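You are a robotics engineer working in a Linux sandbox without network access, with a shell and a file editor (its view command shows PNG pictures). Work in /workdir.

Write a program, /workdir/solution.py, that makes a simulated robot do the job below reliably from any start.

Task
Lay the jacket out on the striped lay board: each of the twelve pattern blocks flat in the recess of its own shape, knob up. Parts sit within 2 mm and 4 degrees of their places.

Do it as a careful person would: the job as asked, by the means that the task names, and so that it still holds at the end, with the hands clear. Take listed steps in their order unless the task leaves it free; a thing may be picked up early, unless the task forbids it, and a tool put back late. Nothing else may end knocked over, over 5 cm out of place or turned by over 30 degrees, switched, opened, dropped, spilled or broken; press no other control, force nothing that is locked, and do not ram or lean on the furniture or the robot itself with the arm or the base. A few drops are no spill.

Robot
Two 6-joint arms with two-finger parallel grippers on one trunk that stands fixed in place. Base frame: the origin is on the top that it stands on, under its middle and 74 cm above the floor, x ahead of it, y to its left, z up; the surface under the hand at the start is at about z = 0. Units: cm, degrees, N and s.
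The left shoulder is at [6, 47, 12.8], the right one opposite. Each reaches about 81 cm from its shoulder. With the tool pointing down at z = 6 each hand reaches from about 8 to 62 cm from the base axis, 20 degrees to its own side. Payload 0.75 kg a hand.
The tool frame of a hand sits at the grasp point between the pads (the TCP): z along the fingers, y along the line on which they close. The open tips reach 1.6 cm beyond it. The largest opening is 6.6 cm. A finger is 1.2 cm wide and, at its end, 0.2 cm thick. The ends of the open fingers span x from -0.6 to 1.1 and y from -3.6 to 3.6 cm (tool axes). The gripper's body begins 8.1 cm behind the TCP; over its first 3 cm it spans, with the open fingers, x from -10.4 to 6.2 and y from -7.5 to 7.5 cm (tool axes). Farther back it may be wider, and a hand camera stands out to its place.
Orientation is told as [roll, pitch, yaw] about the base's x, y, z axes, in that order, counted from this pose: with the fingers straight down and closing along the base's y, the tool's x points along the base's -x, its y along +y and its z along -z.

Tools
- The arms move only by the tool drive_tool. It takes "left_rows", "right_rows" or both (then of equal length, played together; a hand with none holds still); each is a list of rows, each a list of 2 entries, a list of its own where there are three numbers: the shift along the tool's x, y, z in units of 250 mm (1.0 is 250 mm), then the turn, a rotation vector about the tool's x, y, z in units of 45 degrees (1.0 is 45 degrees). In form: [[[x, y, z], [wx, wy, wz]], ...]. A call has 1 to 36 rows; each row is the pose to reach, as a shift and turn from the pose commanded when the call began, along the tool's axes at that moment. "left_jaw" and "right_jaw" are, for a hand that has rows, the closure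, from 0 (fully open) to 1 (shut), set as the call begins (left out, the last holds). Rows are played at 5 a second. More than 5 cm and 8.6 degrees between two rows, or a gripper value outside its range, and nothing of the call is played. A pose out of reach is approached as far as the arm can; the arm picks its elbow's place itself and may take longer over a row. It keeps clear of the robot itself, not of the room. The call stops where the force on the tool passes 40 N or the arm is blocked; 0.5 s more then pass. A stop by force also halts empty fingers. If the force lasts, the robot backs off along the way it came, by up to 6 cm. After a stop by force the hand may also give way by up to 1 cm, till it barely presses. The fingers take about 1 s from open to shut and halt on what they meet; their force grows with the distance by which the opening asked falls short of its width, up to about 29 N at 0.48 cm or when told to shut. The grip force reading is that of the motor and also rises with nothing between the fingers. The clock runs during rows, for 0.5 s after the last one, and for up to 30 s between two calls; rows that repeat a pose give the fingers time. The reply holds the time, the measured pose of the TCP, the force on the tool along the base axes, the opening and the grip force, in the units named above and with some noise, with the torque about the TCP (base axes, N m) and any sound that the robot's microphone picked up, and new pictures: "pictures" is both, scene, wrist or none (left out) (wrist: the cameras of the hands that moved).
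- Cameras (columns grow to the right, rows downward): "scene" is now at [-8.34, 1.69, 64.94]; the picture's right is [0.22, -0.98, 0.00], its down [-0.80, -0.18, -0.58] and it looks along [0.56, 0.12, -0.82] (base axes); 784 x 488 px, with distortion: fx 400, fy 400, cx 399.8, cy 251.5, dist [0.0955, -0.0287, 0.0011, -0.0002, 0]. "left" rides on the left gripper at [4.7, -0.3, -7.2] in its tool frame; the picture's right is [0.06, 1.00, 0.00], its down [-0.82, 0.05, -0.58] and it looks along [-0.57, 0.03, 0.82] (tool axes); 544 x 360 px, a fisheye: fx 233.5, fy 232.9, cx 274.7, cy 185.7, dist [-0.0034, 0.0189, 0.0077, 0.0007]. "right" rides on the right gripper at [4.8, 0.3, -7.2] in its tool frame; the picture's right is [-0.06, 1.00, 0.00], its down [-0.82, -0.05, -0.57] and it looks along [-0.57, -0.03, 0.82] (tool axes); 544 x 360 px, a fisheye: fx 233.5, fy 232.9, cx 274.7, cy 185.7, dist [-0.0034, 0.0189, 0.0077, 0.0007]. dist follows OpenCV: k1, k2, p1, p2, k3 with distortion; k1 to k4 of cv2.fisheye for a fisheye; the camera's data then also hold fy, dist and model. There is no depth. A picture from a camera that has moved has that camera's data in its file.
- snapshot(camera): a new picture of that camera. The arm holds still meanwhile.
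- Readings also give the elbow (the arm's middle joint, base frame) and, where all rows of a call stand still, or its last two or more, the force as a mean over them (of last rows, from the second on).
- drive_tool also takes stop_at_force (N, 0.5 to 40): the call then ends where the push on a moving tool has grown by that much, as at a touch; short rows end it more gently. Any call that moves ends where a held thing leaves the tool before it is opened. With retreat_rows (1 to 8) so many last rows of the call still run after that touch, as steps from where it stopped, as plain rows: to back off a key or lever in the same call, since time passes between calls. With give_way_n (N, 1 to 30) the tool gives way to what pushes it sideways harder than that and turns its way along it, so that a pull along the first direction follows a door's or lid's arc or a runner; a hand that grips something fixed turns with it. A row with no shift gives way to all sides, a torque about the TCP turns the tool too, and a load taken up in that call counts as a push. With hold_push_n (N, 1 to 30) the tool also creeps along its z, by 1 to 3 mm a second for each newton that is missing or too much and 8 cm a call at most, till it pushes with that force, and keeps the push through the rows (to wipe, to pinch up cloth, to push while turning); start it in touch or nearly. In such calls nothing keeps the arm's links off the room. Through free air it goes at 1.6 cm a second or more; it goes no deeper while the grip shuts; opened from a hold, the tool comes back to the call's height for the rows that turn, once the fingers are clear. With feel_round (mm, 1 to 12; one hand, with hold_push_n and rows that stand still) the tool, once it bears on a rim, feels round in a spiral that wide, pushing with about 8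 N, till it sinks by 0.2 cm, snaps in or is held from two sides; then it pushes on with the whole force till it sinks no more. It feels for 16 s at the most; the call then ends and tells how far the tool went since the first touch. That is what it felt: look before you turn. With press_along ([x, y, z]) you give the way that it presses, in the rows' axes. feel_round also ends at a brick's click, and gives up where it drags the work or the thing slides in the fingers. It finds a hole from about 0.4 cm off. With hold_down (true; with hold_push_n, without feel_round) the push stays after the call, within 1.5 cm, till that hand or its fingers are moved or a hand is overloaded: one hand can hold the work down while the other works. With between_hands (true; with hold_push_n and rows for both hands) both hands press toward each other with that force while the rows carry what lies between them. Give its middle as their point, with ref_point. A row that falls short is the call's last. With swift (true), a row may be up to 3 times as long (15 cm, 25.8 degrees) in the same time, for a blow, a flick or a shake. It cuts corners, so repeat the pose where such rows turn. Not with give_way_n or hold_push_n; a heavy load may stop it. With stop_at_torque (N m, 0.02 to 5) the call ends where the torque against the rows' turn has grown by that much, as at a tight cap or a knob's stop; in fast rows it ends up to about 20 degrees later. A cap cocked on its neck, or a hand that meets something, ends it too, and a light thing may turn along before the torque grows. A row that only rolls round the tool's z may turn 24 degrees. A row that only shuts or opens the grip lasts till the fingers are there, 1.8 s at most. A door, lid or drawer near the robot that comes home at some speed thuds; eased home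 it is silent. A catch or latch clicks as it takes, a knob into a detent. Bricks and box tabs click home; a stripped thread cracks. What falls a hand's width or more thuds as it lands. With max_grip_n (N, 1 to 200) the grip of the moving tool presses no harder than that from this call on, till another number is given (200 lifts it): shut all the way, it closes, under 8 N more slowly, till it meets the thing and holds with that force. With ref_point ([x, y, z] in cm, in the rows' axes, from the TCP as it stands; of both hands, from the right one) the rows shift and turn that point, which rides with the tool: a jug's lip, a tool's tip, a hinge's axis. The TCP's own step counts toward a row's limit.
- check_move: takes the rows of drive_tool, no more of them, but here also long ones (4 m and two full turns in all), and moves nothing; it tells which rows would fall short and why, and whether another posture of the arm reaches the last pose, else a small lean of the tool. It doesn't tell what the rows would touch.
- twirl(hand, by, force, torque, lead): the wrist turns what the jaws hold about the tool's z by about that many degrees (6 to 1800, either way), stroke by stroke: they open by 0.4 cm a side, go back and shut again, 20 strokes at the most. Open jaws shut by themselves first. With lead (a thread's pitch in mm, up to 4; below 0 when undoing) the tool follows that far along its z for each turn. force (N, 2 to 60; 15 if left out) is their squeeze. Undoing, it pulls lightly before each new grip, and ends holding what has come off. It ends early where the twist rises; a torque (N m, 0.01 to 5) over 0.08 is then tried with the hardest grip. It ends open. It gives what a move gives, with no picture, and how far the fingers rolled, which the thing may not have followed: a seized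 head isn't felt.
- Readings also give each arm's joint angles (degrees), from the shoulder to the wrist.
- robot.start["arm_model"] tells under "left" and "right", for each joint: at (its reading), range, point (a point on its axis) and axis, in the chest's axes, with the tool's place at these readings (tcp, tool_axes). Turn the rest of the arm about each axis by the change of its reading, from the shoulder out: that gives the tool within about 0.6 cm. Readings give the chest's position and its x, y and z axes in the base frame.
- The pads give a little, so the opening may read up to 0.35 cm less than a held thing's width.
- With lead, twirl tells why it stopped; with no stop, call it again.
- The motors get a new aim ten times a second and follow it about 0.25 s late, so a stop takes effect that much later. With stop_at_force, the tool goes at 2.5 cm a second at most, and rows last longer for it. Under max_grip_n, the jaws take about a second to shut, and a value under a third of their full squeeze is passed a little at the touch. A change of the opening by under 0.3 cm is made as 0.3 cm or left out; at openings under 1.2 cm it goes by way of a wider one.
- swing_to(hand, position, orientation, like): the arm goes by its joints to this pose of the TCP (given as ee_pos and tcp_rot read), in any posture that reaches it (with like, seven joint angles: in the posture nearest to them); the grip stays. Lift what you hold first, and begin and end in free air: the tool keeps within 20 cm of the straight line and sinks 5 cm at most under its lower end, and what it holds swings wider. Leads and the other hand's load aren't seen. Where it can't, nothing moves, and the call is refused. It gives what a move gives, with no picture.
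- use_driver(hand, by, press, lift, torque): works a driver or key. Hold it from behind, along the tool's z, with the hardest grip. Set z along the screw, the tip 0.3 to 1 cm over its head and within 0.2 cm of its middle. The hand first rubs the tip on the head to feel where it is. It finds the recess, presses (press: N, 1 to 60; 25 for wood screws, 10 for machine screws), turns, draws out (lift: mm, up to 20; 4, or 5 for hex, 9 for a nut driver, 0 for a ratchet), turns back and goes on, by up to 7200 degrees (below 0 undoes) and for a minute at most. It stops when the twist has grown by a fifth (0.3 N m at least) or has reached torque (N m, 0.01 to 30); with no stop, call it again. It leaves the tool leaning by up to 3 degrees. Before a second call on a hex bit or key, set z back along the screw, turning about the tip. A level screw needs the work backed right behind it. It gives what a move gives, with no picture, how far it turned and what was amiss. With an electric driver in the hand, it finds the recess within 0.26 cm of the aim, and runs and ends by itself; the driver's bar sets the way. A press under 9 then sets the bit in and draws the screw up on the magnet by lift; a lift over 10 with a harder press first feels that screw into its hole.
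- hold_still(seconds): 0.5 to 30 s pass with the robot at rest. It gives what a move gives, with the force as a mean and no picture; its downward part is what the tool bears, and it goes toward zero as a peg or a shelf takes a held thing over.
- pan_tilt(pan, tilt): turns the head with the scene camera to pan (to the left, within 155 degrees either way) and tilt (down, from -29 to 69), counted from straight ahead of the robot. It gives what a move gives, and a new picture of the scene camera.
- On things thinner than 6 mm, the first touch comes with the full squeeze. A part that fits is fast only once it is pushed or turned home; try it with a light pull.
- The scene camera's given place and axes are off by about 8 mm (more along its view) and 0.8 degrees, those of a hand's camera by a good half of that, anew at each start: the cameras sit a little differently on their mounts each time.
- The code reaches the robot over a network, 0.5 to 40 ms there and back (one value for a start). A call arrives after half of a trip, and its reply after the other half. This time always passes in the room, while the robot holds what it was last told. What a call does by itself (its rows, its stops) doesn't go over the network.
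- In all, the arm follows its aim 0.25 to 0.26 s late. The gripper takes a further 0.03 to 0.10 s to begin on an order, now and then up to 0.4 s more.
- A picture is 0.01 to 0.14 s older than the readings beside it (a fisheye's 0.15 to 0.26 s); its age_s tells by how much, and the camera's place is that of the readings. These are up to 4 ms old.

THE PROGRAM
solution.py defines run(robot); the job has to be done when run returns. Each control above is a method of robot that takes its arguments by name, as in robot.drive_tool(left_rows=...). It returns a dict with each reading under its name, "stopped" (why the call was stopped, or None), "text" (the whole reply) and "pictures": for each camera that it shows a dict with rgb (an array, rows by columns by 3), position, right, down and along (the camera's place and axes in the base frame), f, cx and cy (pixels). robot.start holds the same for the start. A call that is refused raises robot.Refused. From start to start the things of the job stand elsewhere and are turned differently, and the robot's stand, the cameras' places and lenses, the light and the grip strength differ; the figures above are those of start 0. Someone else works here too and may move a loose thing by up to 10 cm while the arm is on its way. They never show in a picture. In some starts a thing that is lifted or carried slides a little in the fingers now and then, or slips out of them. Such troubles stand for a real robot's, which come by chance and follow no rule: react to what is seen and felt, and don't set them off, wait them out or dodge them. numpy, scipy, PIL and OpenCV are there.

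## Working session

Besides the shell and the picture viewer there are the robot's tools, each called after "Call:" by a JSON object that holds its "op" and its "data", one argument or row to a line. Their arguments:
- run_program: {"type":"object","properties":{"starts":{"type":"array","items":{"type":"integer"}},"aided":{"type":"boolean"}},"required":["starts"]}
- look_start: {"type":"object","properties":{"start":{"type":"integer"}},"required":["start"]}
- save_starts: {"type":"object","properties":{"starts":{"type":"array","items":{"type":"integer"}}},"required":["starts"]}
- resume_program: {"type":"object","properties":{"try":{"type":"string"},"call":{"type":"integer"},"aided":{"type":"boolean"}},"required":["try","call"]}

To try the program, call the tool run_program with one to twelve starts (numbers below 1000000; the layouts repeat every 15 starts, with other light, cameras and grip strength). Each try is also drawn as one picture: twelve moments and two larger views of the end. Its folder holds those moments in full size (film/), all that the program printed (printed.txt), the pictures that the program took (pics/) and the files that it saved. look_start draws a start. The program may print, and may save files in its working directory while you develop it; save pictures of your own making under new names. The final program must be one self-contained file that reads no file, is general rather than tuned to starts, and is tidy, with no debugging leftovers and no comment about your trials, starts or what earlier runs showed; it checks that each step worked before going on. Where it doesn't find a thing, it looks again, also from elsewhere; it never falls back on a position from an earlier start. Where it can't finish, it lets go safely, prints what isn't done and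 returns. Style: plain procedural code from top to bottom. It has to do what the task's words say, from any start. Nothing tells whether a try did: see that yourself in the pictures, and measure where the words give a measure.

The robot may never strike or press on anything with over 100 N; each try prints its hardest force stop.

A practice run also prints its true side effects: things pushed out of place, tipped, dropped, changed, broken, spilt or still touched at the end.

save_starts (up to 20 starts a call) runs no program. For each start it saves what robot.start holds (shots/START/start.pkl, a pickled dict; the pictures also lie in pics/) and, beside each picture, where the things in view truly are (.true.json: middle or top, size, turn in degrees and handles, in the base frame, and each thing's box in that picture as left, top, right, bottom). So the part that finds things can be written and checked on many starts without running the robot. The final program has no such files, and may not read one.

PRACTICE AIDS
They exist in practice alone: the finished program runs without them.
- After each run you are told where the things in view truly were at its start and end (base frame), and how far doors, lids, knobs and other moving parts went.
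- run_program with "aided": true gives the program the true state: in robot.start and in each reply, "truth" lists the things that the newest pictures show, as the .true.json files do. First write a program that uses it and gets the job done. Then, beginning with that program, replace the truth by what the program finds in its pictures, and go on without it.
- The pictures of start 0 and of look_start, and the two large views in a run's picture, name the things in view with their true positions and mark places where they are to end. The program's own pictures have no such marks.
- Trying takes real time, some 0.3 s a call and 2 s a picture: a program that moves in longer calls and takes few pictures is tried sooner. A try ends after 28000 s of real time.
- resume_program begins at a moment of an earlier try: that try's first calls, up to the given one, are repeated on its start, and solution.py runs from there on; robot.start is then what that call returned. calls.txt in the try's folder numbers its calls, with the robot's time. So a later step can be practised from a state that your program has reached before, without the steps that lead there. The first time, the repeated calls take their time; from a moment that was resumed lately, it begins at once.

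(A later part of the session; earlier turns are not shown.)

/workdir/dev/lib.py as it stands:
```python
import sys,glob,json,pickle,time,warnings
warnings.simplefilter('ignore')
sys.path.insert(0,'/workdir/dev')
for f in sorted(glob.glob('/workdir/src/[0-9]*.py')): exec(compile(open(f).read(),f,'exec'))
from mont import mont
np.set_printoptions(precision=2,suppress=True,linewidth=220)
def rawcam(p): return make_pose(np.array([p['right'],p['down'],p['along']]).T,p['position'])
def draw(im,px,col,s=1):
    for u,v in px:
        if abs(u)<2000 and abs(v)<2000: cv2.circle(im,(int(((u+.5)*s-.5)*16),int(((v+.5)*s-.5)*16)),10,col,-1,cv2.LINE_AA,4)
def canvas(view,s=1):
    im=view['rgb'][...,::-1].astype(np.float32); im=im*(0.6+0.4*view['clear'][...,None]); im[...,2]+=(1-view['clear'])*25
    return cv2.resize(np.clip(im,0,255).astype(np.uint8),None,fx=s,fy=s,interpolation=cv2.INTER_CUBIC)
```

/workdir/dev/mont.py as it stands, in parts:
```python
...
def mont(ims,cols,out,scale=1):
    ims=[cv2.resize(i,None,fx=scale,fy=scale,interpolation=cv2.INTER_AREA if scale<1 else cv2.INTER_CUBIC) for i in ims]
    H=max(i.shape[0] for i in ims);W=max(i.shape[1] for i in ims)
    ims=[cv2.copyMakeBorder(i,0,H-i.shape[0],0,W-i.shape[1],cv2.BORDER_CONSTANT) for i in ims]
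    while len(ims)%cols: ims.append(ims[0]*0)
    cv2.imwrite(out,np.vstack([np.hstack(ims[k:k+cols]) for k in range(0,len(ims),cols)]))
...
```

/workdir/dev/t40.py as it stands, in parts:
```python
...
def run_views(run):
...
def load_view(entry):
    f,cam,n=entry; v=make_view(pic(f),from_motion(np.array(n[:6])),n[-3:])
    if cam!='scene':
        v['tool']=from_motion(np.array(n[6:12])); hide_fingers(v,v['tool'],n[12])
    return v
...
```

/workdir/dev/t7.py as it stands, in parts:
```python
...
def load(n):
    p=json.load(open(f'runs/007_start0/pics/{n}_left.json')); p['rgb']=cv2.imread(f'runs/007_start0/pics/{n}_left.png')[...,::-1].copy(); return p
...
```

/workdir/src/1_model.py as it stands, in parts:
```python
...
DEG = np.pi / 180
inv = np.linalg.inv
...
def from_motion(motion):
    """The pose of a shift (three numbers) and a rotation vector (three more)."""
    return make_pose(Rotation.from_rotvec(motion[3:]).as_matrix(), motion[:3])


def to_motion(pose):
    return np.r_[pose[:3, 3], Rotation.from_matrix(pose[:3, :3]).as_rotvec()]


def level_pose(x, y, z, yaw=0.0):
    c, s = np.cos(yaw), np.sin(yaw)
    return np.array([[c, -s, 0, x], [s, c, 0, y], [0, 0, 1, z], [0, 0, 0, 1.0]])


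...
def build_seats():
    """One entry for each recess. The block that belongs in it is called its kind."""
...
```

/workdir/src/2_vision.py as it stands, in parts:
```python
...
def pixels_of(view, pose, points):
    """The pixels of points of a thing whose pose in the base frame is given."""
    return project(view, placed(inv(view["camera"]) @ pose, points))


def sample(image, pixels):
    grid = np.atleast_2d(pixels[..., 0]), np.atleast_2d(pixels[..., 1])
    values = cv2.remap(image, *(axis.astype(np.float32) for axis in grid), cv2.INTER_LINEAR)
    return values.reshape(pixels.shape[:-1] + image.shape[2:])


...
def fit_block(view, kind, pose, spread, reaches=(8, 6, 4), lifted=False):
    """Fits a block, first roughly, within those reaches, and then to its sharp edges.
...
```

View /workdir/v/a.png

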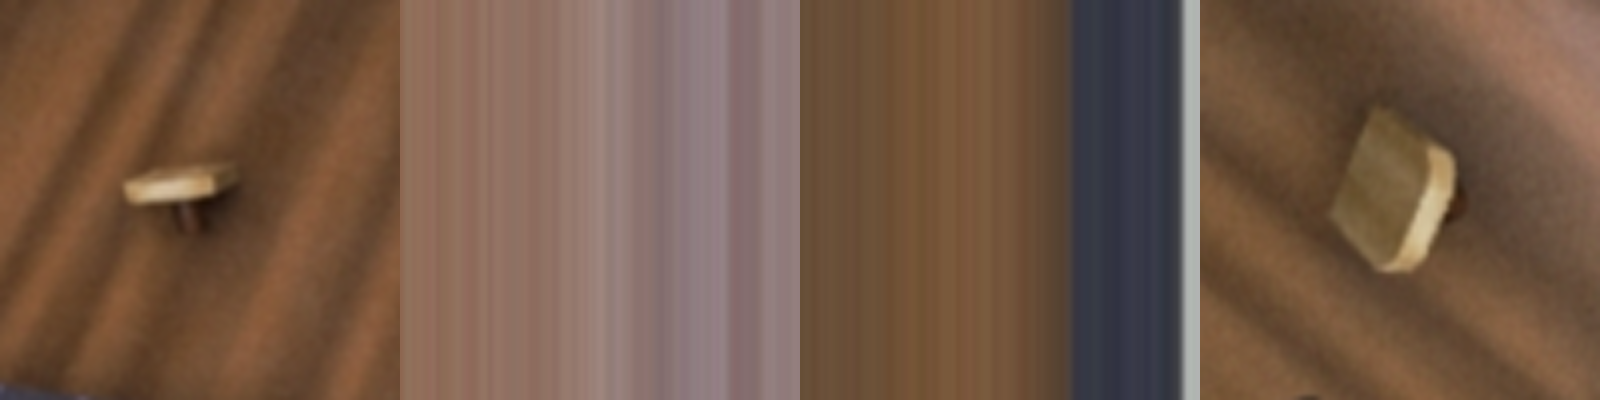

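```bash
cd /workdir && f(){ awk -v a=$2 -v b=$3 '{n=substr($1,2)+0; if ($1 !~ /^\[/) n=last; last=n; if (n>=a && n<=b) print}' runs/$1/printed.txt | grep -v "view \|head sees" | cut -c1-170; }; echo 22; f 014_start22 185 240; echo 19; f 014_start19 198 262
```

```text
22
[186 388s] check board 1447 0.95 <0.0 0.1 0.2 mm 0.03 0.11 0.07>
[186 388s] found green backpart 0.95 (15.09 3.16 2.71 yaw -108.1 tilt 8.1)
[186 388s] found tan forepart 0.93 (13.04 -33.10 0.80 yaw 178.4 tilt 0.0)
[186 388s] found tan sleeve 0.93 (38.16 24.34 0.74 yaw -29.3 tilt 0.0)
[186 388s] found tan pocket 0.92 (45.60 8.84 0.75 yaw -92.6 tilt 0.0)
[186 388s] found tan undersleeve 0.87 (60.84 10.77 0.76 yaw 87.2 tilt 0.0)
[186 388s] found tan collar 0.85 (56.68 -15.05 0.76 yaw -31.9 tilt 0.0)
[186 388s] PLAN green backpart left tilt 0 heading -90 seat (15.09 3.16 2.71 yaw -108.1 tilt 8.1) -> (22.99 5.05 2.40 yaw -89.9 tilt 0.0)
[189 403s]    fit green backpart 249 1.00 <-0.0 0.0 0.0 mm 0.07 -0.02 0.01>
[189 403s]     candidate green backpart 0.54
[189 403s]   look green backpart (14.83 3.14 2.96 yaw -107.9 tilt 5.9) moved <1.2 -2.7 2.1 mm 2.59 -0.01 0.21>
[191 406s]    fit green backpart 189 1.00 <-0.2 0.2 -0.2 mm -0.55 -0.00 0.04>
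[192 408s]   at grip <0.2 0.4 -0.3 mm -0.05 0.25 0.24>
[194 412s]   lifted 1.11 20.7
[196 415s]    fit green backpart 173 0.94 <0.2 0.2 0.4 mm -0.30 0.01 -0.04>
[196 415s]    board 434 0.85 <-0.1 0.8 0.1 mm -0.02 -0.03 0.15>
[200 420s]    fit green backpart 183 0.99 <-0.0 -0.0 0.1 mm -0.07 0.03 -0.02>
[200 420s]    board 271 0.74 <-0.2 0.4 0.1 mm -0.15 -0.15 -0.04>
[200 420s]   hover miss True <0.6 -0.8 12.6 mm -0.02 0.16 0.25>
[201 421s]   low miss <0.4 0.2 8.5 mm -0.16 0.26 0.20>
[202 423s]   bearing <0.9 -1.2 3.0 mm 0.22 -0.20 -0.23> ('F', [0.3, -2.0, 7.4])
[203 424s]   pressed <0.7 -1.4 2.5 mm 0.14 -0.23 -0.34> ('F', [-1.5, 0.1, 11.8])
[204 431s]   stirred <-0.3 -2.3 1.3 mm 0.03 -0.03 -0.25> ('F', [-1.1, -0.5, 8.6])
[205 433s]   pressed <-0.2 -2.1 1.2 mm 0.05 -0.07 -0.25> ('F', [-4.0, 6.6, 7.9])
[210 440s]    fit green backpart 155 0.70 <-0.5 -1.0 2.8 mm 9.53 -0.13 0.17>
[210 440s]       free 213 1.00 <-0.4 -0.7 3.1 mm 11.64 0.10 0.15>
[210 440s]   confirm <-0.4 -0.7 3.1 mm 11.64 0.10 0.15>
Taking stock, as the green backpart doesn't lie flat in its recess.
[216 453s] check board 1387 0.91 <-0.1 0.1 0.3 mm -0.04 0.07 0.01>
[216 453s] found tan forepart 0.93 (13.04 -33.10 0.80 yaw 178.5 tilt 0.0)
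[216 453s] found tan sleeve 0.93 (38.16 24.34 0.74 yaw -29.3 tilt 0.0)
[216 453s] found tan pocket 0.91 (45.61 8.84 0.75 yaw -92.9 tilt 0.0)
[216 453s] found tan collar 0.89 (56.68 -15.05 0.76 yaw -31.9 tilt 0.0)
[216 453s] found tan undersleeve 0.88 (60.84 10.76 0.76 yaw 87.2 tilt 0.0)
[216 453s] found green backpart 0.88 (22.67 5.14 3.47 yaw -92.0 tilt 11.9)
[216 453s] PLAN green backpart left tilt 0 heading 120 seat (22.67 5.14 3.47 yaw -92.0 tilt 11.9) -> (22.99 5.05 2.40 yaw -89.9 tilt 0.0)
[218 464s]    fit green backpart 229 1.00 <0.0 0.0 -0.0 mm -0.06 -0.01 -0.00>
[218 464s]     candidate green backpart 0.92
[218 464s]   look green backpart (23.04 5.19 2.63 yaw -89.7 tilt 8.8) moved <-1.3 2.0 -8.9 mm -2.16 4.76 1.43>
[220 468s]    fit green backpart 205 1.00 <0.3 0.3 0.5 mm 0.59 0.03 0.06>
[223 472s]   at grip <0.4 0.3 -0.3 mm -0.08 -0.06 0.16>
[225 476s]   lifted 1.14 20.7
[227 478s]    fit green backpart 173 1.00 <-0.1 0.2 0.3 mm -0.04 -0.16 -0.07>
[227 478s]    board 545 0.91 <-0.1 0.3 -0.1 mm 0.10 0.08 0.15>
[232 485s]    fit green backpart 173 1.00 <0.0 -0.0 0.1 mm 0.10 0.13 0.01>
[232 485s]    board 367 0.86 <-0.1 0.3 -0.2 mm -0.07 0.07 0.06>
[232 485s]   hover miss True <-0.3 -0.9 11.0 mm 0.02 0.02 0.08>
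[234 487s]   low miss <0.3 -0.2 8.5 mm -0.16 -0.10 0.15>
[235 489s]   bearing <0.8 1.2 5.2 mm 0.21 -0.18 0.11> ('F', [0.9, 0.6, 3.3])
[236 495s]   stirred <-0.7 -0.1 0.9 mm 0.26 0.29 -0.20> ('F', [0.7, 0.6, 1.5])
[237 497s]   pressed <0.4 -0.1 -0.5 mm 0.01 -0.25 0.08> ('F', [1.1, -0.8, 10.6])
19
[202 430s] check board 1440 0.95 <0.1 -0.3 -0.1 mm -0.08 0.07 -0.04>
[202 430s] found green forepart 0.96 (19.28 27.57 0.74 yaw -25.3 tilt 0.0)
[202 430s] found green backpart 0.93 (45.86 23.46 0.75 yaw 93.8 tilt 0.0)
[202 430s] found tan collar 0.91 (58.59 -5.07 0.75 yaw 134.4 tilt 0.0)
[202 430s] found green undersleeve 0.90 (30.99 -6.72 3.05 yaw 86.6 tilt 0.0)
[202 430s] found tan pocket 0.87 (73.17 -9.06 0.76 yaw 18.8 tilt 0.0)
[202 430s] found tan pocket 0.83 (67.55 17.61 0.75 yaw -34.0 tilt 0.0)
[202 430s] PLAN green undersleeve right tilt 0 heading 90 seat (30.99 -6.72 3.05 yaw 86.6 tilt 0.0) -> (35.29 -2.34 2.40 yaw 90.1 tilt 0.0)
[205 444s]    fit green undersleeve 158 0.99 <-0.2 -0.1 0.4 mm -1.92 -0.39 -0.21>
[205 444s]     candidate green undersleeve 0.91
[205 444s]   look green undersleeve (30.84 -6.68 3.07 yaw 86.3 tilt 2.0) moved <0.3 1.5 0.2 mm -1.93 -0.39 -0.31>
[207 448s]    fit green undersleeve 123 0.99 <-0.2 0.0 0.3 mm 0.36 0.04 0.02>
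[210 452s]   at grip <-0.9 0.3 0.1 mm -0.12 0.26 -0.08>
[212 456s]   lifted 1.1 25.8
[214 458s]    fit green undersleeve 67 0.57 <-0.1 -0.2 0.4 mm 0.20 0.06 0.04>
[214 458s]       free 68 0.58 <-0.1 -0.2 0.6 mm 0.10 0.16 0.09>
[214 458s]    board 543 0.90 <0.9 -0.6 0.5 mm 0.17 0.37 0.04>
[219 465s]    fit green undersleeve 74 0.63 <-0.1 -0.2 0.5 mm 0.07 0.02 0.08>
[219 465s]       free 75 0.64 <-0.1 -0.2 0.5 mm 0.83 -0.05 0.10>
[219 465s]    board 306 0.78 <-0.1 0.1 0.0 mm 0.00 -0.00 -0.06>
[219 465s]   hover miss False <-1.3 0.6 10.8 mm 0.33 0.32 -0.08>
[224 470s]    fit green undersleeve 70 0.60 <-0.1 -0.2 0.6 mm 0.14 0.06 0.11>
[224 470s]       free 70 0.60 <-0.1 -0.2 0.6 mm 0.42 0.05 0.12>
[224 470s]    board 308 0.78 <0.2 0.0 0.0 mm 0.03 -0.01 0.01>
[224 470s]   hover miss False <-0.0 -0.0 11.3 mm -0.09 -0.07 -0.19>
[229 476s]    fit green undersleeve 68 0.58 <-0.0 -0.2 0.6 mm 0.16 0.03 0.13>
[229 476s]       free 68 0.58 <-0.1 -0.2 0.6 mm 0.50 0.01 0.15>
[229 476s]    board 322 0.79 <0.0 -0.1 0.1 mm -0.02 -0.01 0.03>
[229 476s]   hover miss False <-0.6 0.2 12.2 mm 0.07 0.21 -0.20>
Taking stock, as the green undersleeve doesn't go into its recess.
[241 502s] check board 1485 0.98 <0.0 -0.2 -0.1 mm -0.08 0.09 -0.05>
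[241 502s] found green forepart 0.96 (19.27 27.56 0.74 yaw -25.3 tilt 0.0)
[241 502s] found green backpart 0.93 (45.86 23.46 0.75 yaw 93.7 tilt 0.0)
[241 502s] found tan collar 0.91 (58.59 -5.07 0.75 yaw 134.4 tilt 0.0)
[241 502s] found green undersleeve 0.87 (50.28 -17.99 0.77 yaw 66.7 tilt 0.0)
[241 502s] found tan pocket 0.87 (73.17 -9.06 0.76 yaw 18.9 tilt 0.0)
[241 502s] found tan pocket 0.83 (67.55 17.61 0.75 yaw -34.0 tilt 0.0)
[241 502s] PLAN tan collar right tilt 32 heading -90 seat (58.59 -5.07 0.75 yaw 134.4 tilt 0.0) -> (31.38 -2.82 2.40 yaw 90.1 tilt 0.0)
[243 512s]    fit tan collar 114 1.00 <-0.4 -0.4 -0.5 mm 0.32 0.29 -0.31>
[243 512s]     candidate tan collar 0.93
[243 512s]   look tan collar (65.01 -11.91 0.65 yaw 137.7 tilt 0.4) moved <-93.8 2.0 -1.1 mm 0.32 0.30 3.27>
[243 512s] PLAN green forepart left tilt 24 heading -130 seat (19.27 27.56 0.74 yaw -25.3 tilt 0.0) -> (20.64 -15.52 2.40 yaw 90.1 tilt 0.0)
[247 528s]    fit green forepart 231 1.00 <-0.0 0.1 0.1 mm 0.15 -0.09 0.03>
[247 528s]     candidate green forepart 0.94
[247 528s]   look green forepart (19.20 27.40 0.90 yaw -25.2 tilt 0.2) moved <0.0 -1.8 1.6 mm 0.16 -0.09 0.04>
[249 532s]    fit green forepart 188 1.00 <0.0 0.1 0.1 mm 0.02 -0.12 0.17>
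[251 535s]   at grip <-0.4 -0.2 -0.5 mm 0.04 0.27 0.39>
[253 539s]   lifted 1.12 25.6
[256 549s] DROPPED green forepart (21.13 -8.75 6.70 yaw 66.0 tilt 0.0)
Taking stock, as test drop.
[262 561s] check board 1371 0.91 <0.0 -0.3 -0.1 mm -0.09 0.07 -0.03>
[262 561s] found green backpart 0.93 (45.86 23.45 0.76 yaw 93.7 tilt 0.0)
[262 561s] found tan collar 0.90 (65.01 -11.87 0.75 yaw 137.4 tilt 0.0)
[262 561s] found green forepart 0.89 (20.90 -8.94 3.05 yaw 65.6 tilt 0.0)
[262 561s] found green undersleeve 0.88 (50.28 -17.99 0.77 yaw 66.7 tilt 0.0)
[262 561s] found tan pocket 0.87 (73.19 -9.05 0.76 yaw 18.6 tilt 0.0)
[262 561s] found tan pocket 0.83 (67.55 17.61 0.75 yaw -33.9 tilt 0.0)
[262 561s] PLAN green forepart right tilt 0 heading 90 seat (20.90 -8.94 3.05 yaw 65.6 tilt 0.0) -> (20.64 -15.52 2.40 yaw 90.1 tilt 0.0)
```

```bash
cd /workdir && f(){ awk -v a=$2 -v b=$3 '{n=substr($1,2)+0; if ($1 !~ /^\[/) n=last; last=n; if (n>=a && n<=b) print}' runs/$1/printed.txt | grep -v "view \|head sees\|    fit \|free " | cut -c1-170; }; echo 19; f 014_start19 440 500; echo 23; f 014_start23 360 425
```

```text
19
[441 922s]   lifted 1.1 26.0
[443 926s] DROPPED tan collar (31.15 -6.84 6.70 yaw 121.9 tilt 0.0)
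Taking stock, as test drop.
[448 937s] check board 1360 0.95 <-0.1 -0.4 -0.1 mm 0.02 -0.01 0.03>
[448 937s] found tan pocket 0.87 (73.18 -9.06 0.76 yaw 18.7 tilt 0.0)
[448 937s] found tan collar 0.86 (31.16 -6.45 3.05 yaw 104.0 tilt 0.0)
[448 937s] PLAN tan collar right tilt 0 heading 80 seat (31.16 -6.45 3.05 yaw 104.0 tilt 0.0) -> (31.38 -2.82 2.40 yaw 90.1 tilt 0.0)
[451 948s]     candidate tan collar 0.83
[451 948s]   look tan collar (31.03 -6.44 3.12 yaw 103.5 tilt 1.1) moved <0.5 1.2 0.8 mm -0.88 0.71 -0.43>
[454 954s] PLAN tan collar right tilt 0 heading 80 seat (31.03 -6.44 3.12 yaw 103.5 tilt 1.1) -> (31.38 -2.82 2.40 yaw 90.1 tilt 0.0)
[456 956s]     candidate tan collar 0.64
[456 956s]     candidate tan collar 0.63
[456 956s]     candidate tan collar 0.61
[456 956s]     candidate tan pocket 0.42
[456 956s]   look tan collar (31.04 -6.44 3.07 yaw 103.5 tilt 1.8) moved <-0.0 -0.1 -0.5 mm -0.84 -0.19 -0.07>
[459 963s] PLAN tan collar right tilt 0 heading 80 seat (31.04 -6.44 3.07 yaw 103.5 tilt 1.8) -> (31.38 -2.82 2.40 yaw 90.1 tilt 0.0)
[461 965s]     candidate tan collar 0.67
[461 965s]     candidate tan collar 0.66
[461 965s]     candidate tan pocket 0.45
[461 965s]     candidate tan pocket 0.22
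[461 965s]   look tan collar (31.04 -6.43 3.14 yaw 103.7 tilt 3.0) moved <0.1 0.0 0.7 mm -1.02 0.60 0.26>
[464 971s] PLAN tan collar right tilt 0 heading 80 seat (31.04 -6.43 3.14 yaw 103.7 tilt 3.0) -> (31.38 -2.82 2.40 yaw 90.1 tilt 0.0)
[466 973s]     candidate tan collar 0.50
[466 973s]     candidate tan collar 0.49
[466 973s]     candidate tan pocket 0.43
[466 973s]     candidate tan pocket 0.41
[466 973s]   look tan collar (31.06 -6.44 3.14 yaw 103.5 tilt 3.3) moved <-0.2 -0.2 -0.1 mm -0.30 0.04 -0.19>
[469 979s] PLAN tan collar right tilt 0 heading 80 seat (31.06 -6.44 3.14 yaw 103.5 tilt 3.3) -> (31.38 -2.82 2.40 yaw 90.1 tilt 0.0)
Taking stock, as the tan collar shows in another pose at every look.
[475 993s] check board 1360 0.95 <-0.1 -0.4 -0.1 mm 0.03 -0.01 0.04>
[475 993s] found tan pocket 0.87 (73.19 -9.06 0.76 yaw 18.5 tilt 0.0)
[475 993s] found tan collar 0.86 (31.16 -6.46 3.05 yaw 104.0 tilt 0.0)
[475 993s] PLAN tan collar right tilt 0 heading -60 seat (31.16 -6.46 3.05 yaw 104.0 tilt 0.0) -> (31.38 -2.82 2.40 yaw 90.1 tilt 0.0)
[477 1001s]     candidate tan collar 0.88
[477 1001s]     candidate tan collar 0.86
[477 1001s]     candidate tan collar 0.51
[477 1001s]     candidate tan collar 0.49
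[477 1001s]   look tan collar (31.10 -6.45 3.11 yaw 103.8 tilt 0.9) moved <0.2 0.5 0.6 mm 0.81 0.41 -0.17>
[482 1009s]   at grip <-0.2 0.0 0.6 mm 0.01 -0.13 0.02>
[484 1013s]   lifted 1.12 26.2
[486 1015s]    board 502 0.84 <0.3 -0.2 0.8 mm -0.02 0.17 -0.01>
[489 1020s]    board 304 0.72 <0.3 -0.0 -0.0 mm -0.08 -0.01 -0.02>
[489 1020s]   hover miss True <-0.8 -0.1 11.7 mm -0.02 0.09 -0.02>
[493 1025s]   low miss <-0.2 -0.2 8.7 mm 0.02 -0.01 -0.05>
[494 1026s]   bearing <-0.7 0.5 2.3 mm 0.04 -0.04 -0.03> ('F', [-2.0, -4.1, 1.8])
[495 1028s]   pressed <-0.3 0.5 -0.7 mm 0.13 -0.02 -0.05> ('F', [-2.2, -3.8, 7.2])
[500 1035s]   confirm <0.2 0.3 -1.1 mm 0.57 -0.19 0.19>
[500 1035s] PLAN tan pocket right tilt 64 heading 20 shift (73.19 -9.06 0.76 yaw 18.5 tilt 0.0) -> (29.00 27.00 0.75 yaw 61.8 tilt 0.0)
23
[363 749s]   confirm <-0.4 0.8 -0.7 mm 0.30 0.20 -0.29>
[363 749s] PLAN tan sleeve left tilt 28 heading -70 seat (29.02 20.58 0.78 yaw 86.3 tilt 0.0) -> (32.53 -14.38 2.40 yaw -0.7 tilt 0.0)
[365 756s]     candidate tan sleeve 0.59
[365 756s]     candidate tan sleeve 0.34
[365 756s]   look tan sleeve (28.88 20.57 0.89 yaw 86.9 tilt 8.3) moved <-0.2 1.4 1.1 mm -8.22 -1.03 0.56>
[370 763s]   at grip <-0.2 0.1 -1.1 mm -0.20 -0.03 -0.19>
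[372 767s]   lifted 1.08 33.2
[375 777s] DROPPED tan sleeve (34.51 -6.47 6.70 yaw -12.2 tilt 0.0)
Taking stock, as test drop.
[380 788s] check board 1370 0.93 <-0.6 -0.1 0.9 mm -0.27 -0.06 0.13>
[380 788s] found tan pocket 0.85 (57.18 4.84 0.76 yaw -154.2 tilt 0.0)
[380 788s] found tan sleeve 0.67 (34.87 -7.42 3.23 yaw -8.8 tilt 16.4)
[380 788s] PLAN tan sleeve right tilt 0 heading 90 seat (34.87 -7.42 3.23 yaw -8.8 tilt 16.4) -> (32.53 -14.38 2.40 yaw -0.7 tilt 0.0)
[382 797s]     candidate tan sleeve 0.32
[382 797s]     candidate tan sleeve 0.27
[382 797s]     candidate tan sleeve 0.27
[382 797s]     candidate tan sleeve 0.23
Taking stock, as the tan sleeve isn't where it was seen.
[387 808s] check board 1373 0.93 <-0.6 -0.1 0.8 mm -0.24 -0.07 0.13>
[387 808s] found tan pocket 0.84 (57.18 4.84 0.76 yaw -154.5 tilt 0.0)
[394 839s]   confirm <0.3 -0.7 -0.6 mm -0.56 -0.57 -0.08>
[396 842s]   confirm <0.2 0.5 0.1 mm 0.13 -0.13 0.06>
The tan collar is out of its recess.
[399 851s]   confirm <-0.3 -0.1 0.0 mm -0.35 0.13 0.45>
[399 851s] PLAN tan collar right tilt 0 heading 90 seat (31.44 -5.61 3.05 yaw -0.7 tilt 0.0) -> (31.44 -5.61 2.40 yaw -0.7 tilt 0.0)
[402 861s]     candidate tan sleeve 0.78
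[402 861s]     candidate tan sleeve 0.71
[402 861s]     candidate tan sleeve 0.30
[402 861s]   look tan sleeve (34.24 -7.28 4.03 yaw -9.5 tilt 11.1) moved <28.1 -16.3 9.8 mm 10.48 3.54 -9.15>
[402 861s] PLAN tan sleeve right tilt 0 heading 120 seat (34.24 -7.28 4.03 yaw -9.5 tilt 11.1) -> (32.53 -14.38 2.40 yaw -0.7 tilt 0.0)
[404 866s]     candidate tan sleeve 0.82
[404 866s]     candidate tan sleeve 0.78
[404 866s]     candidate tan sleeve 0.45
[404 866s]     candidate tan sleeve 0.29
[404 866s]   look tan sleeve (34.24 -7.51 4.33 yaw -9.3 tilt 27.5) moved <0.2 -1.7 3.3 mm 16.89 0.64 -0.02>
[407 873s]   at grip <-0.1 -0.3 -1.0 mm 0.08 0.05 -0.13>
[409 877s]   lifted 1.12 32.7
[412 882s]    board 285 0.82 <-0.5 -0.6 0.7 mm -0.01 -0.06 -0.01>
[417 888s]    board 193 0.80 <-0.1 0.1 -0.1 mm 0.02 0.12 0.11>
[417 888s]   hover miss True <-1.6 0.0 11.3 mm 0.21 0.21 -0.40>
[421 892s]   low miss <-0.4 -0.3 9.6 mm -0.17 0.14 0.22>
[422 894s]   bearing <0.2 -0.1 1.3 mm -0.06 0.07 -0.04> ('F', [0.5, 0.5, 1.8])
[423 896s]   pressed <0.3 0.3 0.3 mm 0.12 -0.06 -0.04> ('F', [-0.6, -0.6, 15.7])
```

```bash
cd /workdir && f(){ awk -v a=$2 -v b=$3 '{n=substr($1,2)+0; if ($1 !~ /^\[/) n=last; last=n; if (n>=a && n<=b) print}' runs/$1/printed.txt | grep -v "view \|head sees" | cut -c1-170; }; f 014_start23 365 370; f 014_start19 451 459;  python3 - <<'E'
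exec(open('/workdir/dev/t40.py').read())
ims=[]
for r,ks in (('014_start19',(219,453)),('014_start23',(365,382))):
    V,B=run_views(r)
    for k in ks:
        k=min(V,key=lambda j:abs(j-k)); v=load_view(V[k]); ims.append(v['rgb'][...,::-1].copy()); print(k,V[k][0])
mont(ims,2,'/workdir/v/a.png',1.6)
E
```

```text
[365 756s]    fit tan sleeve 101 0.55 <-0.9 2.7 1.9 mm -0.87 0.78 -2.34>
[365 756s]       free 161 0.86 <-0.4 0.6 -0.2 mm -8.22 -0.88 -1.61>
[365 756s]     candidate tan sleeve 0.59
[365 756s]    fit tan sleeve 46 0.25 <1.6 -1.0 1.6 mm 0.18 -0.05 -0.93>
[365 756s]       free 77 0.42 <-0.8 -6.6 9.2 mm 1.39 -9.24 -12.19>
[365 756s]     candidate tan sleeve 0.34
[365 756s]   look tan sleeve (28.88 20.57 0.89 yaw 86.9 tilt 8.3) moved <-0.2 1.4 1.1 mm -8.22 -1.03 0.56>
[367 759s]    fit tan sleeve 129 0.79 <-0.3 1.7 -0.3 mm 0.17 0.07 0.57>
[370 763s]   at grip <-0.2 0.1 -1.1 mm -0.20 -0.03 -0.19>
[451 948s]    fit tan collar 122 0.98 <0.2 -0.2 0.5 mm -0.88 0.71 0.05>
[451 948s]     candidate tan collar 0.83
[451 948s]   look tan collar (31.03 -6.44 3.12 yaw 103.5 tilt 1.1) moved <0.5 1.2 0.8 mm -0.88 0.71 -0.43>
[453 953s]    fit tan collar 42 0.40 <0.0 0.1 -1.1 mm -0.25 -0.97 0.34>
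[453 953s]       free 43 0.40 <-0.5 0.8 -2.5 mm -0.81 -5.14 -1.57>
[454 954s] PLAN tan collar right tilt 0 heading 80 seat (31.03 -6.44 3.12 yaw 103.5 tilt 1.1) -> (31.38 -2.82 2.40 yaw 90.1 tilt 0.0)
[456 956s]    fit tan collar 98 0.79 <0.4 -0.2 0.5 mm -1.45 1.44 0.11>
[456 956s]       free 98 0.79 <0.4 -0.3 0.7 mm -1.88 1.80 0.19>
[456 956s]     candidate tan collar 0.64
[456 956s]    fit tan collar 98 0.79 <0.4 -0.2 0.5 mm -1.45 1.44 0.11>
[456 956s]       free 98 0.79 <0.4 -0.3 0.7 mm -1.88 1.80 0.19>
[456 956s]     candidate tan collar 0.63
[456 956s]    fit tan collar 97 0.78 <0.1 -0.0 0.0 mm -0.51 -0.60 -0.35>
[456 956s]       free 99 0.79 <-0.1 0.1 -0.2 mm -0.18 -1.58 -0.61>
[456 956s]     candidate tan collar 0.61
[456 956s]    fit tan pocket 35 0.38 <0.2 1.2 -0.7 mm 0.51 -0.22 -0.80>
[456 956s]       free 36 0.43 <-0.2 1.4 0.7 mm -15.98 0.29 -4.56>
[456 956s]     candidate tan pocket 0.42
[456 956s]   look tan collar (31.04 -6.44 3.07 yaw 103.5 tilt 1.8) moved <-0.0 -0.1 -0.5 mm -0.84 -0.19 -0.07>
[458 961s]    fit tan collar 42 0.40 <0.3 0.3 -0.7 mm 0.22 -0.71 0.35>
[458 961s]       free 43 0.41 <-0.1 1.1 -2.1 mm -0.31 -4.54 -1.40>
[459 963s] PLAN tan collar right tilt 0 heading 80 seat (31.04 -6.44 3.07 yaw 103.5 tilt 1.8) -> (31.38 -2.82 2.40 yaw 90.1 tilt 0.0)
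219 /workdir/runs/014_start19/pics/255_right.png
453 /workdir/runs/014_start19/pics/500_right.png
365 /workdir/runs/014_start23/pics/409_left.png
382 /workdir/runs/014_start23/pics/427_right.png
```

View /workdir/v/a.png

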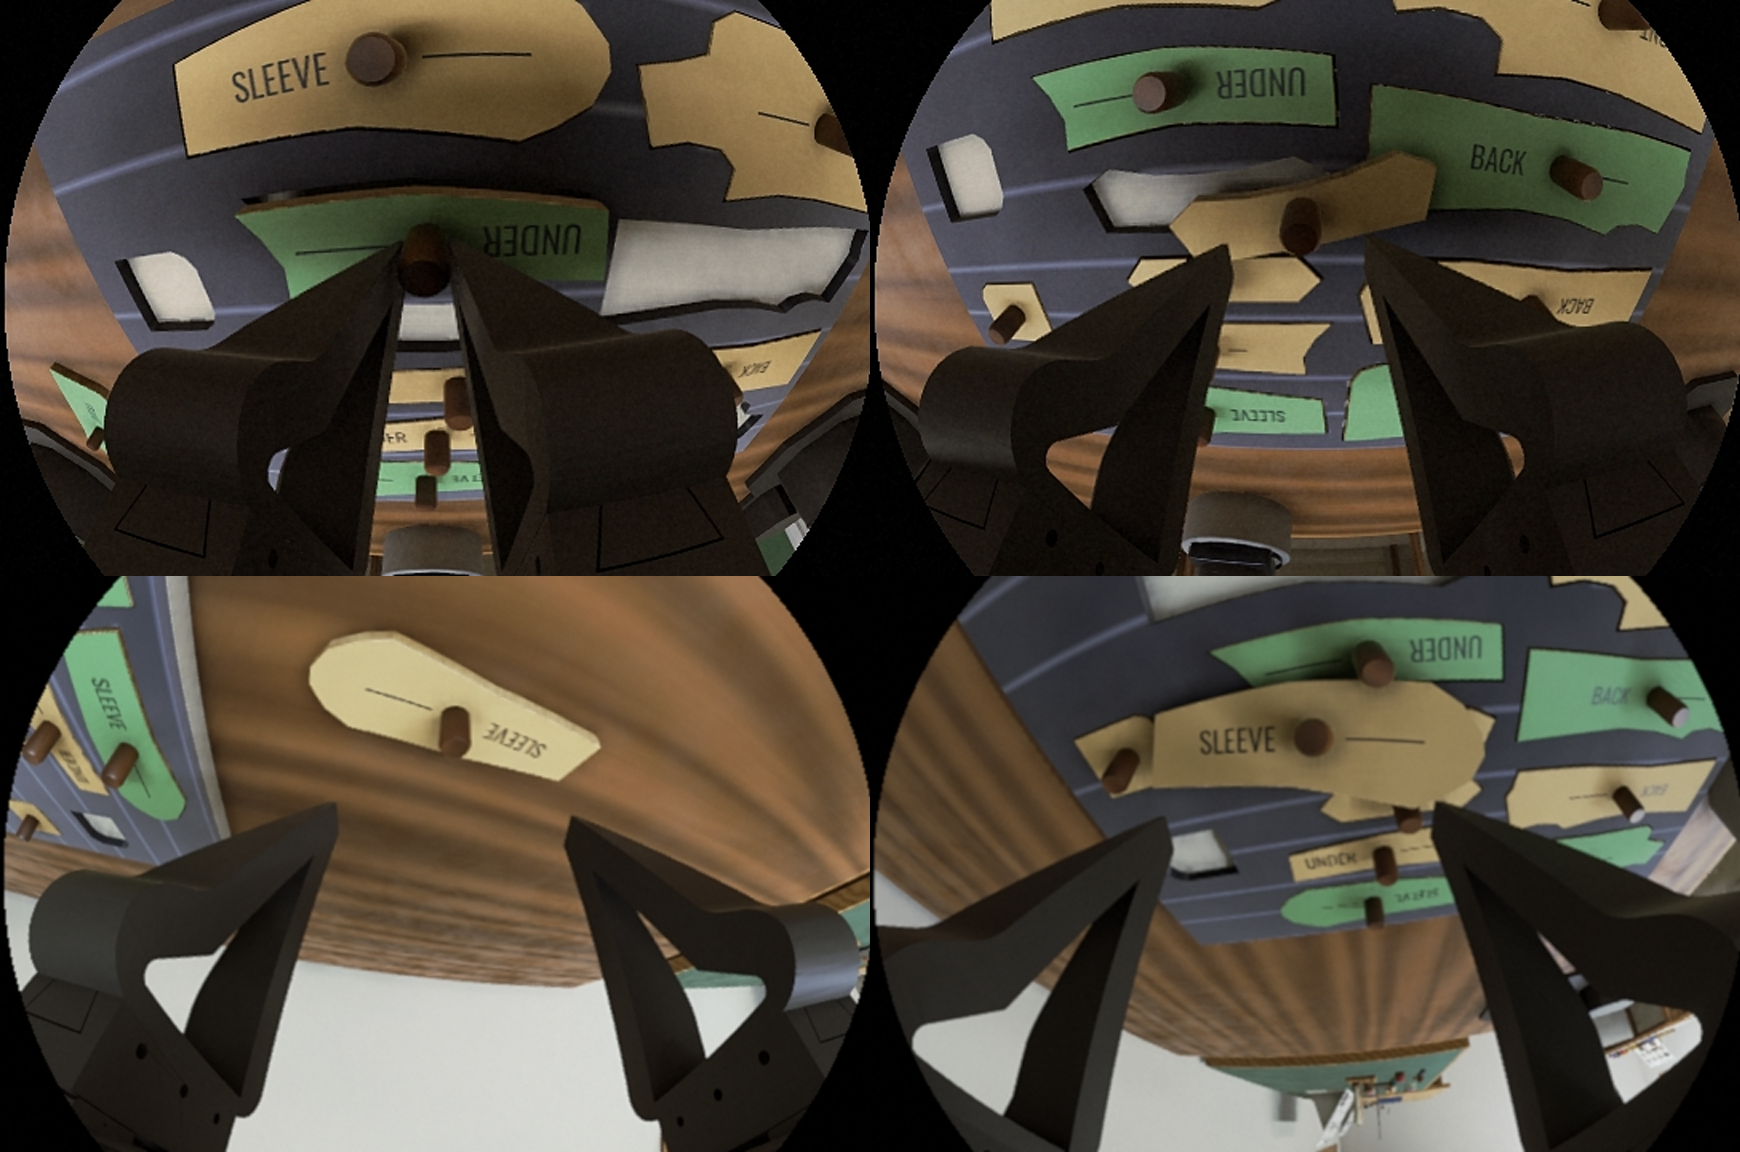

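```bash
cd /workdir && cat > dev/t42.py <<'E'
exec(open('/workdir/dev/t40.py').read())
# collect (run, call, kind, pose, mode) for near looks and hover views of dev runs
seats=build_seats(); KINDS={s['kind']['name']:s['kind'] for s in seats}
def cases(run):
    V,B=run_views(run); out=[]
    lines=open(f'/workdir/runs/{run}/printed.txt').read().split('\n')
    look=None; goal=None; stage=None
    for l in lines:
        m=re.match(r'\[(\d+) \d+s\] (.*)',l)
        if not m: continue
        n,t=int(m.group(1)),m.group(2).strip()
        nums=lambda s:list(map(float,re.findall(r'-?\d+\.?\d*',s)))
        if t.startswith('PLAN'):
            name=' '.join(t.split()[1:3]); g=nums(t.split('->')[1]); goal=level_pose(*g[:3],g[3]*DEG); stage='plan'
        elif t.startswith('look '):
            name=' '.join(t.split()[1:3]); g=nums(t.split('moved')[0]); look=level_pose(*g[:3],g[3]*DEG) if g[4]<3 else None; stage='look'
            if look is not None: out.append((run,n,name,look,'look'))
        elif t.startswith('fit ') and stage=='look':
            stage='near'
            if look is not None: out.append((run,n,name,look,'near'))
        elif t.startswith('hover miss'):
            g=nums(t); out.append((run,n,name,goal@from_motion(np.r_[np.array(g[:3])/10,np.array(g[3:])*DEG]),'hover'))
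    return V,B,out
def test(run):
    V,B,C=cases(run); rows=[]
    for _,n,name,pose,mode in C:
        v=load_view(V[n]); k=KINDS[name]
        f=fit_block(v,k,pose,[.3,.3,.2,1*DEG,1*DEG,3*DEG],lifted=mode=='hover')
        px=pixels_of(v,f['pose'],k['edge'][0]*.8); ok=sample(v['clear'],px)>.99
        G=sample(v['bright'],px)[ok]
        rows.append((run,n,name,mode,f['share'],f['count'],np.percentile(G,10) if len(G) else 0,to_motion(inv(pose)@f['pose'])))
    return rows
if __name__=='__main__':
    from multiprocessing import Pool
    runs=[os.path.basename(d) for p in sys.argv[2:] for d in sorted(glob.glob('/workdir/runs/%s*'%p))]
    cv2.setNumThreads(1)
    with Pool(2) as P: rows=sum(P.map(test,runs),[])
    pickle.dump(rows,open(sys.argv[1],'wb'))
    for mode in ('look','near','hover'):
        for paint in ('tan','green'):
            s=np.array([r[4] for r in rows if r[3]==mode and r[2].startswith(paint)]); g=np.array([r[6] for r in rows if r[3]==mode and r[2].startswith(paint)])
            print(mode,paint,len(s),'share pct 0/5/25/50',np.percentile(s,[0,5,25,50]),'G10 pct',np.percentile(g,[0,5,25,50]))
E
OMP_NUM_THREADS=1 python3 dev/t42.py /tmp/r0.pkl 013 014; python3 - <<'E'
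import pickle
R=pickle.load(open('/tmp/r0.pkl','rb'))
for r in sorted(R,key=lambda r:r[4])[:45]: print(r[0],r[1],r[2],r[3],'%.2f'%r[4],r[5],'G %.0f'%r[6])
E
```

```text
look tan 112 share pct 0/5/25/50 [0.66 0.83 0.97 1.  ] G10 pct [ 30.72  45.65  85.75 115.43]
look green 47 share pct 0/5/25/50 [0.8  0.94 0.99 1.  ] G10 pct [ 59.81  71.2  108.9  119.78]
near tan 107 share pct 0/5/25/50 [0.4  0.74 0.92 0.98] G10 pct [25.67 35.64 58.53 90.41]
near green 47 share pct 0/5/25/50 [0.82 0.92 0.98 0.99] G10 pct [40.33 47.27 84.31 99.17]
hover tan 69 share pct 0/5/25/50 [0.79 0.86 0.94 0.98] G10 pct [ 3.21  7.43 45.48 70.56]
hover green 46 share pct 0/5/25/50 [0.58 0.6  0.96 0.99] G10 pct [43.37 44.85 57.57 72.13]
014_start19 453 tan collar near 0.40 42 G 48
014_start19 458 tan collar near 0.41 43 G 48
014_start23 158 tan collar near 0.51 57 G 122
014_start19 224 green undersleeve hover 0.58 68 G 44
014_start19 229 green undersleeve hover 0.59 69 G 44
013_start19 44 green sleeve hover 0.60 81 G 48
014_start19 219 green undersleeve hover 0.62 73 G 46
014_start19 274 green forepart hover 0.65 121 G 48
014_start23 156 tan collar look 0.66 82 G 127
014_start23 161 tan collar look 0.66 82 G 141
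014_start17 250 tan collar near 0.67 64 G 59
014_start23 274 tan pocket look 0.67 58 G 75
014_start23 163 tan collar near 0.68 74 G 115
014_start19 43 green sleeve hover 0.69 94 G 51
014_start23 276 tan pocket look 0.69 59 G 53
014_start23 278 tan pocket near 0.70 57 G 68
013_start19 219 green undersleeve hover 0.73 90 G 43
013_start19 46 green sleeve hover 0.74 100 G 52
014_start19 456 tan collar look 0.78 98 G 71
013_start19 440 tan pocket hover 0.79 37 G 3
013_start19 373 green backpart hover 0.80 157 G 48
014_start23 248 green sleeve look 0.80 158 G 176
014_start23 337 tan belt look 0.80 82 G 89
014_start22 261 tan sleeve near 0.81 119 G 122
014_start19 276 green forepart hover 0.82 152 G 54
014_start19 267 green forepart near 0.82 165 G 54
014_start17 236 tan collar near 0.83 105 G 99
014_start21 403 tan belt near 0.83 85 G 58
014_start23 436 tan pocket near 0.84 66 G 69
014_start19 479 tan collar near 0.84 87 G 53
013_start19 69 tan backpart hover 0.84 129 G 67
014_start23 250 green sleeve near 0.84 125 G 141
013_start19 428 tan pocket near 0.84 69 G 82
014_start22 355 tan forepart hover 0.85 153 G 80
014_start19 403 tan pocket hover 0.85 44 G 27
014_start17 292 tan sleeve near 0.85 118 G 114
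014_start17 248 tan collar look 0.85 107 G 92
013_start19 166 tan belt near 0.87 75 G 38
014_start20 268 tan belt near 0.88 78 G 42
013_start28 180 tan forepart hover 0.88 149 G 113
014_start17 361 tan pocket near 0.88 71 G 35
014_start19 436 tan collar near 0.88 88 G 61
014_start22 303 tan collar near 0.88 90 G 82
014_start23 339 tan belt near 0.88 75 G 76
014_start19 161 tan belt near 0.88 76 G 43
```

```bash
cd /workdir && f(){ awk -v a=$2 -v b=$3 '{n=substr($1,2)+0; if ($1 !~ /^\[/) n=last; last=n; if (n>=a && n<=b) print}' runs/$1/printed.txt | grep -v "view \|head sees" | cut -c1-170; }; f 014_start23 154 172;  python3 - <<'E'
exec(open('/workdir/dev/t42.py').read().replace("__main__","x"))
ims=[]
for r,ks in (('014_start23',(156,158,274,248)),('014_start17',(250,)),('014_start22',(261,))):
    V,B,C=cases(r)
    for k in ks:
        _,n,name,pose,mode=[c for c in C if c[1]==k][0]
        v=load_view(V[k]); f=fit_block(v,KINDS[name],pose,[.3,.3,.2,1*DEG,1*DEG,3*DEG]); im=canvas(v,3); draw(im,pixels_of(v,f['pose'],KINDS[name]['edge'][0][::2]),(255,0,0),3)
        u=pixels_of(v,pose,[(0,0,0)])[0]*3; ims.append(cv2.getRectSubPix(im,(640,420),tuple(map(float,u))))
mont(ims,3,'/workdir/v/a.png',1)
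E
```

```text
[154 333s]    fit tan undersleeve 160 0.99 <0.5 -0.7 -0.3 mm 0.45 0.13 -0.09>
[154 333s]   confirm <0.5 -0.7 -0.3 mm 0.45 0.13 -0.09>
[154 333s] PLAN tan collar left tilt 8 heading -80 seat (41.45 23.83 0.76 yaw 33.6 tilt 0.0) -> (31.44 -5.61 2.40 yaw -0.7 tilt 0.0)
[156 338s]    fit tan collar 83 0.66 <-0.0 0.1 0.2 mm -0.28 0.10 -0.03>
[156 338s]     candidate tan collar 0.73
[156 338s]    fit tan collar 29 0.24 <-0.1 0.1 -0.2 mm 0.04 0.02 -0.06>
[156 338s]       free 29 0.22 <0.3 0.6 -2.3 mm 24.46 -1.06 0.48>
[156 338s]     candidate tan collar 0.36
[156 338s]   look tan collar (41.40 23.94 0.82 yaw 33.1 tilt 0.3) moved <0.2 1.2 0.6 mm -0.29 0.11 -0.48>
[158 344s]    fit tan collar 57 0.51 <-0.5 0.7 -1.0 mm -0.28 0.20 2.58>
[158 344s]       free 96 0.90 <0.5 1.3 -0.6 mm -21.57 0.61 -0.06>
[159 346s] PLAN tan collar left tilt 8 heading -80 seat (41.40 23.94 0.82 yaw 33.1 tilt 0.3) -> (31.44 -5.61 2.40 yaw -0.7 tilt 0.0)
[161 348s]    fit tan collar 82 0.66 <0.0 0.1 0.2 mm -0.29 0.10 -0.04>
[161 348s]     candidate tan collar 0.72
[161 348s]    fit tan collar 23 0.18 <-0.1 0.1 -0.1 mm 0.06 0.00 0.03>
[161 348s]       free 30 0.24 <-0.7 -0.5 0.9 mm 4.21 -10.54 -2.55>
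[161 348s]     candidate tan collar 0.33
[161 348s]   look tan collar (41.39 23.95 0.81 yaw 33.1 tilt 0.3) moved <-0.0 0.1 -0.1 mm -0.01 -0.00 -0.01>
[163 354s]    fit tan collar 74 0.68 <0.4 1.3 -2.5 mm -0.08 0.10 -0.00>
[167 359s]   at grip <0.7 -0.7 0.1 mm 0.00 0.20 0.23>
[169 364s]   lifted 1.12 32.7
[171 368s]    fit tan collar 81 1.00 <0.2 -1.9 2.2 mm -0.29 -0.04 0.19>
[171 368s]    board 532 0.87 <0.1 -0.9 -0.2 mm 0.01 -0.04 0.24>
```

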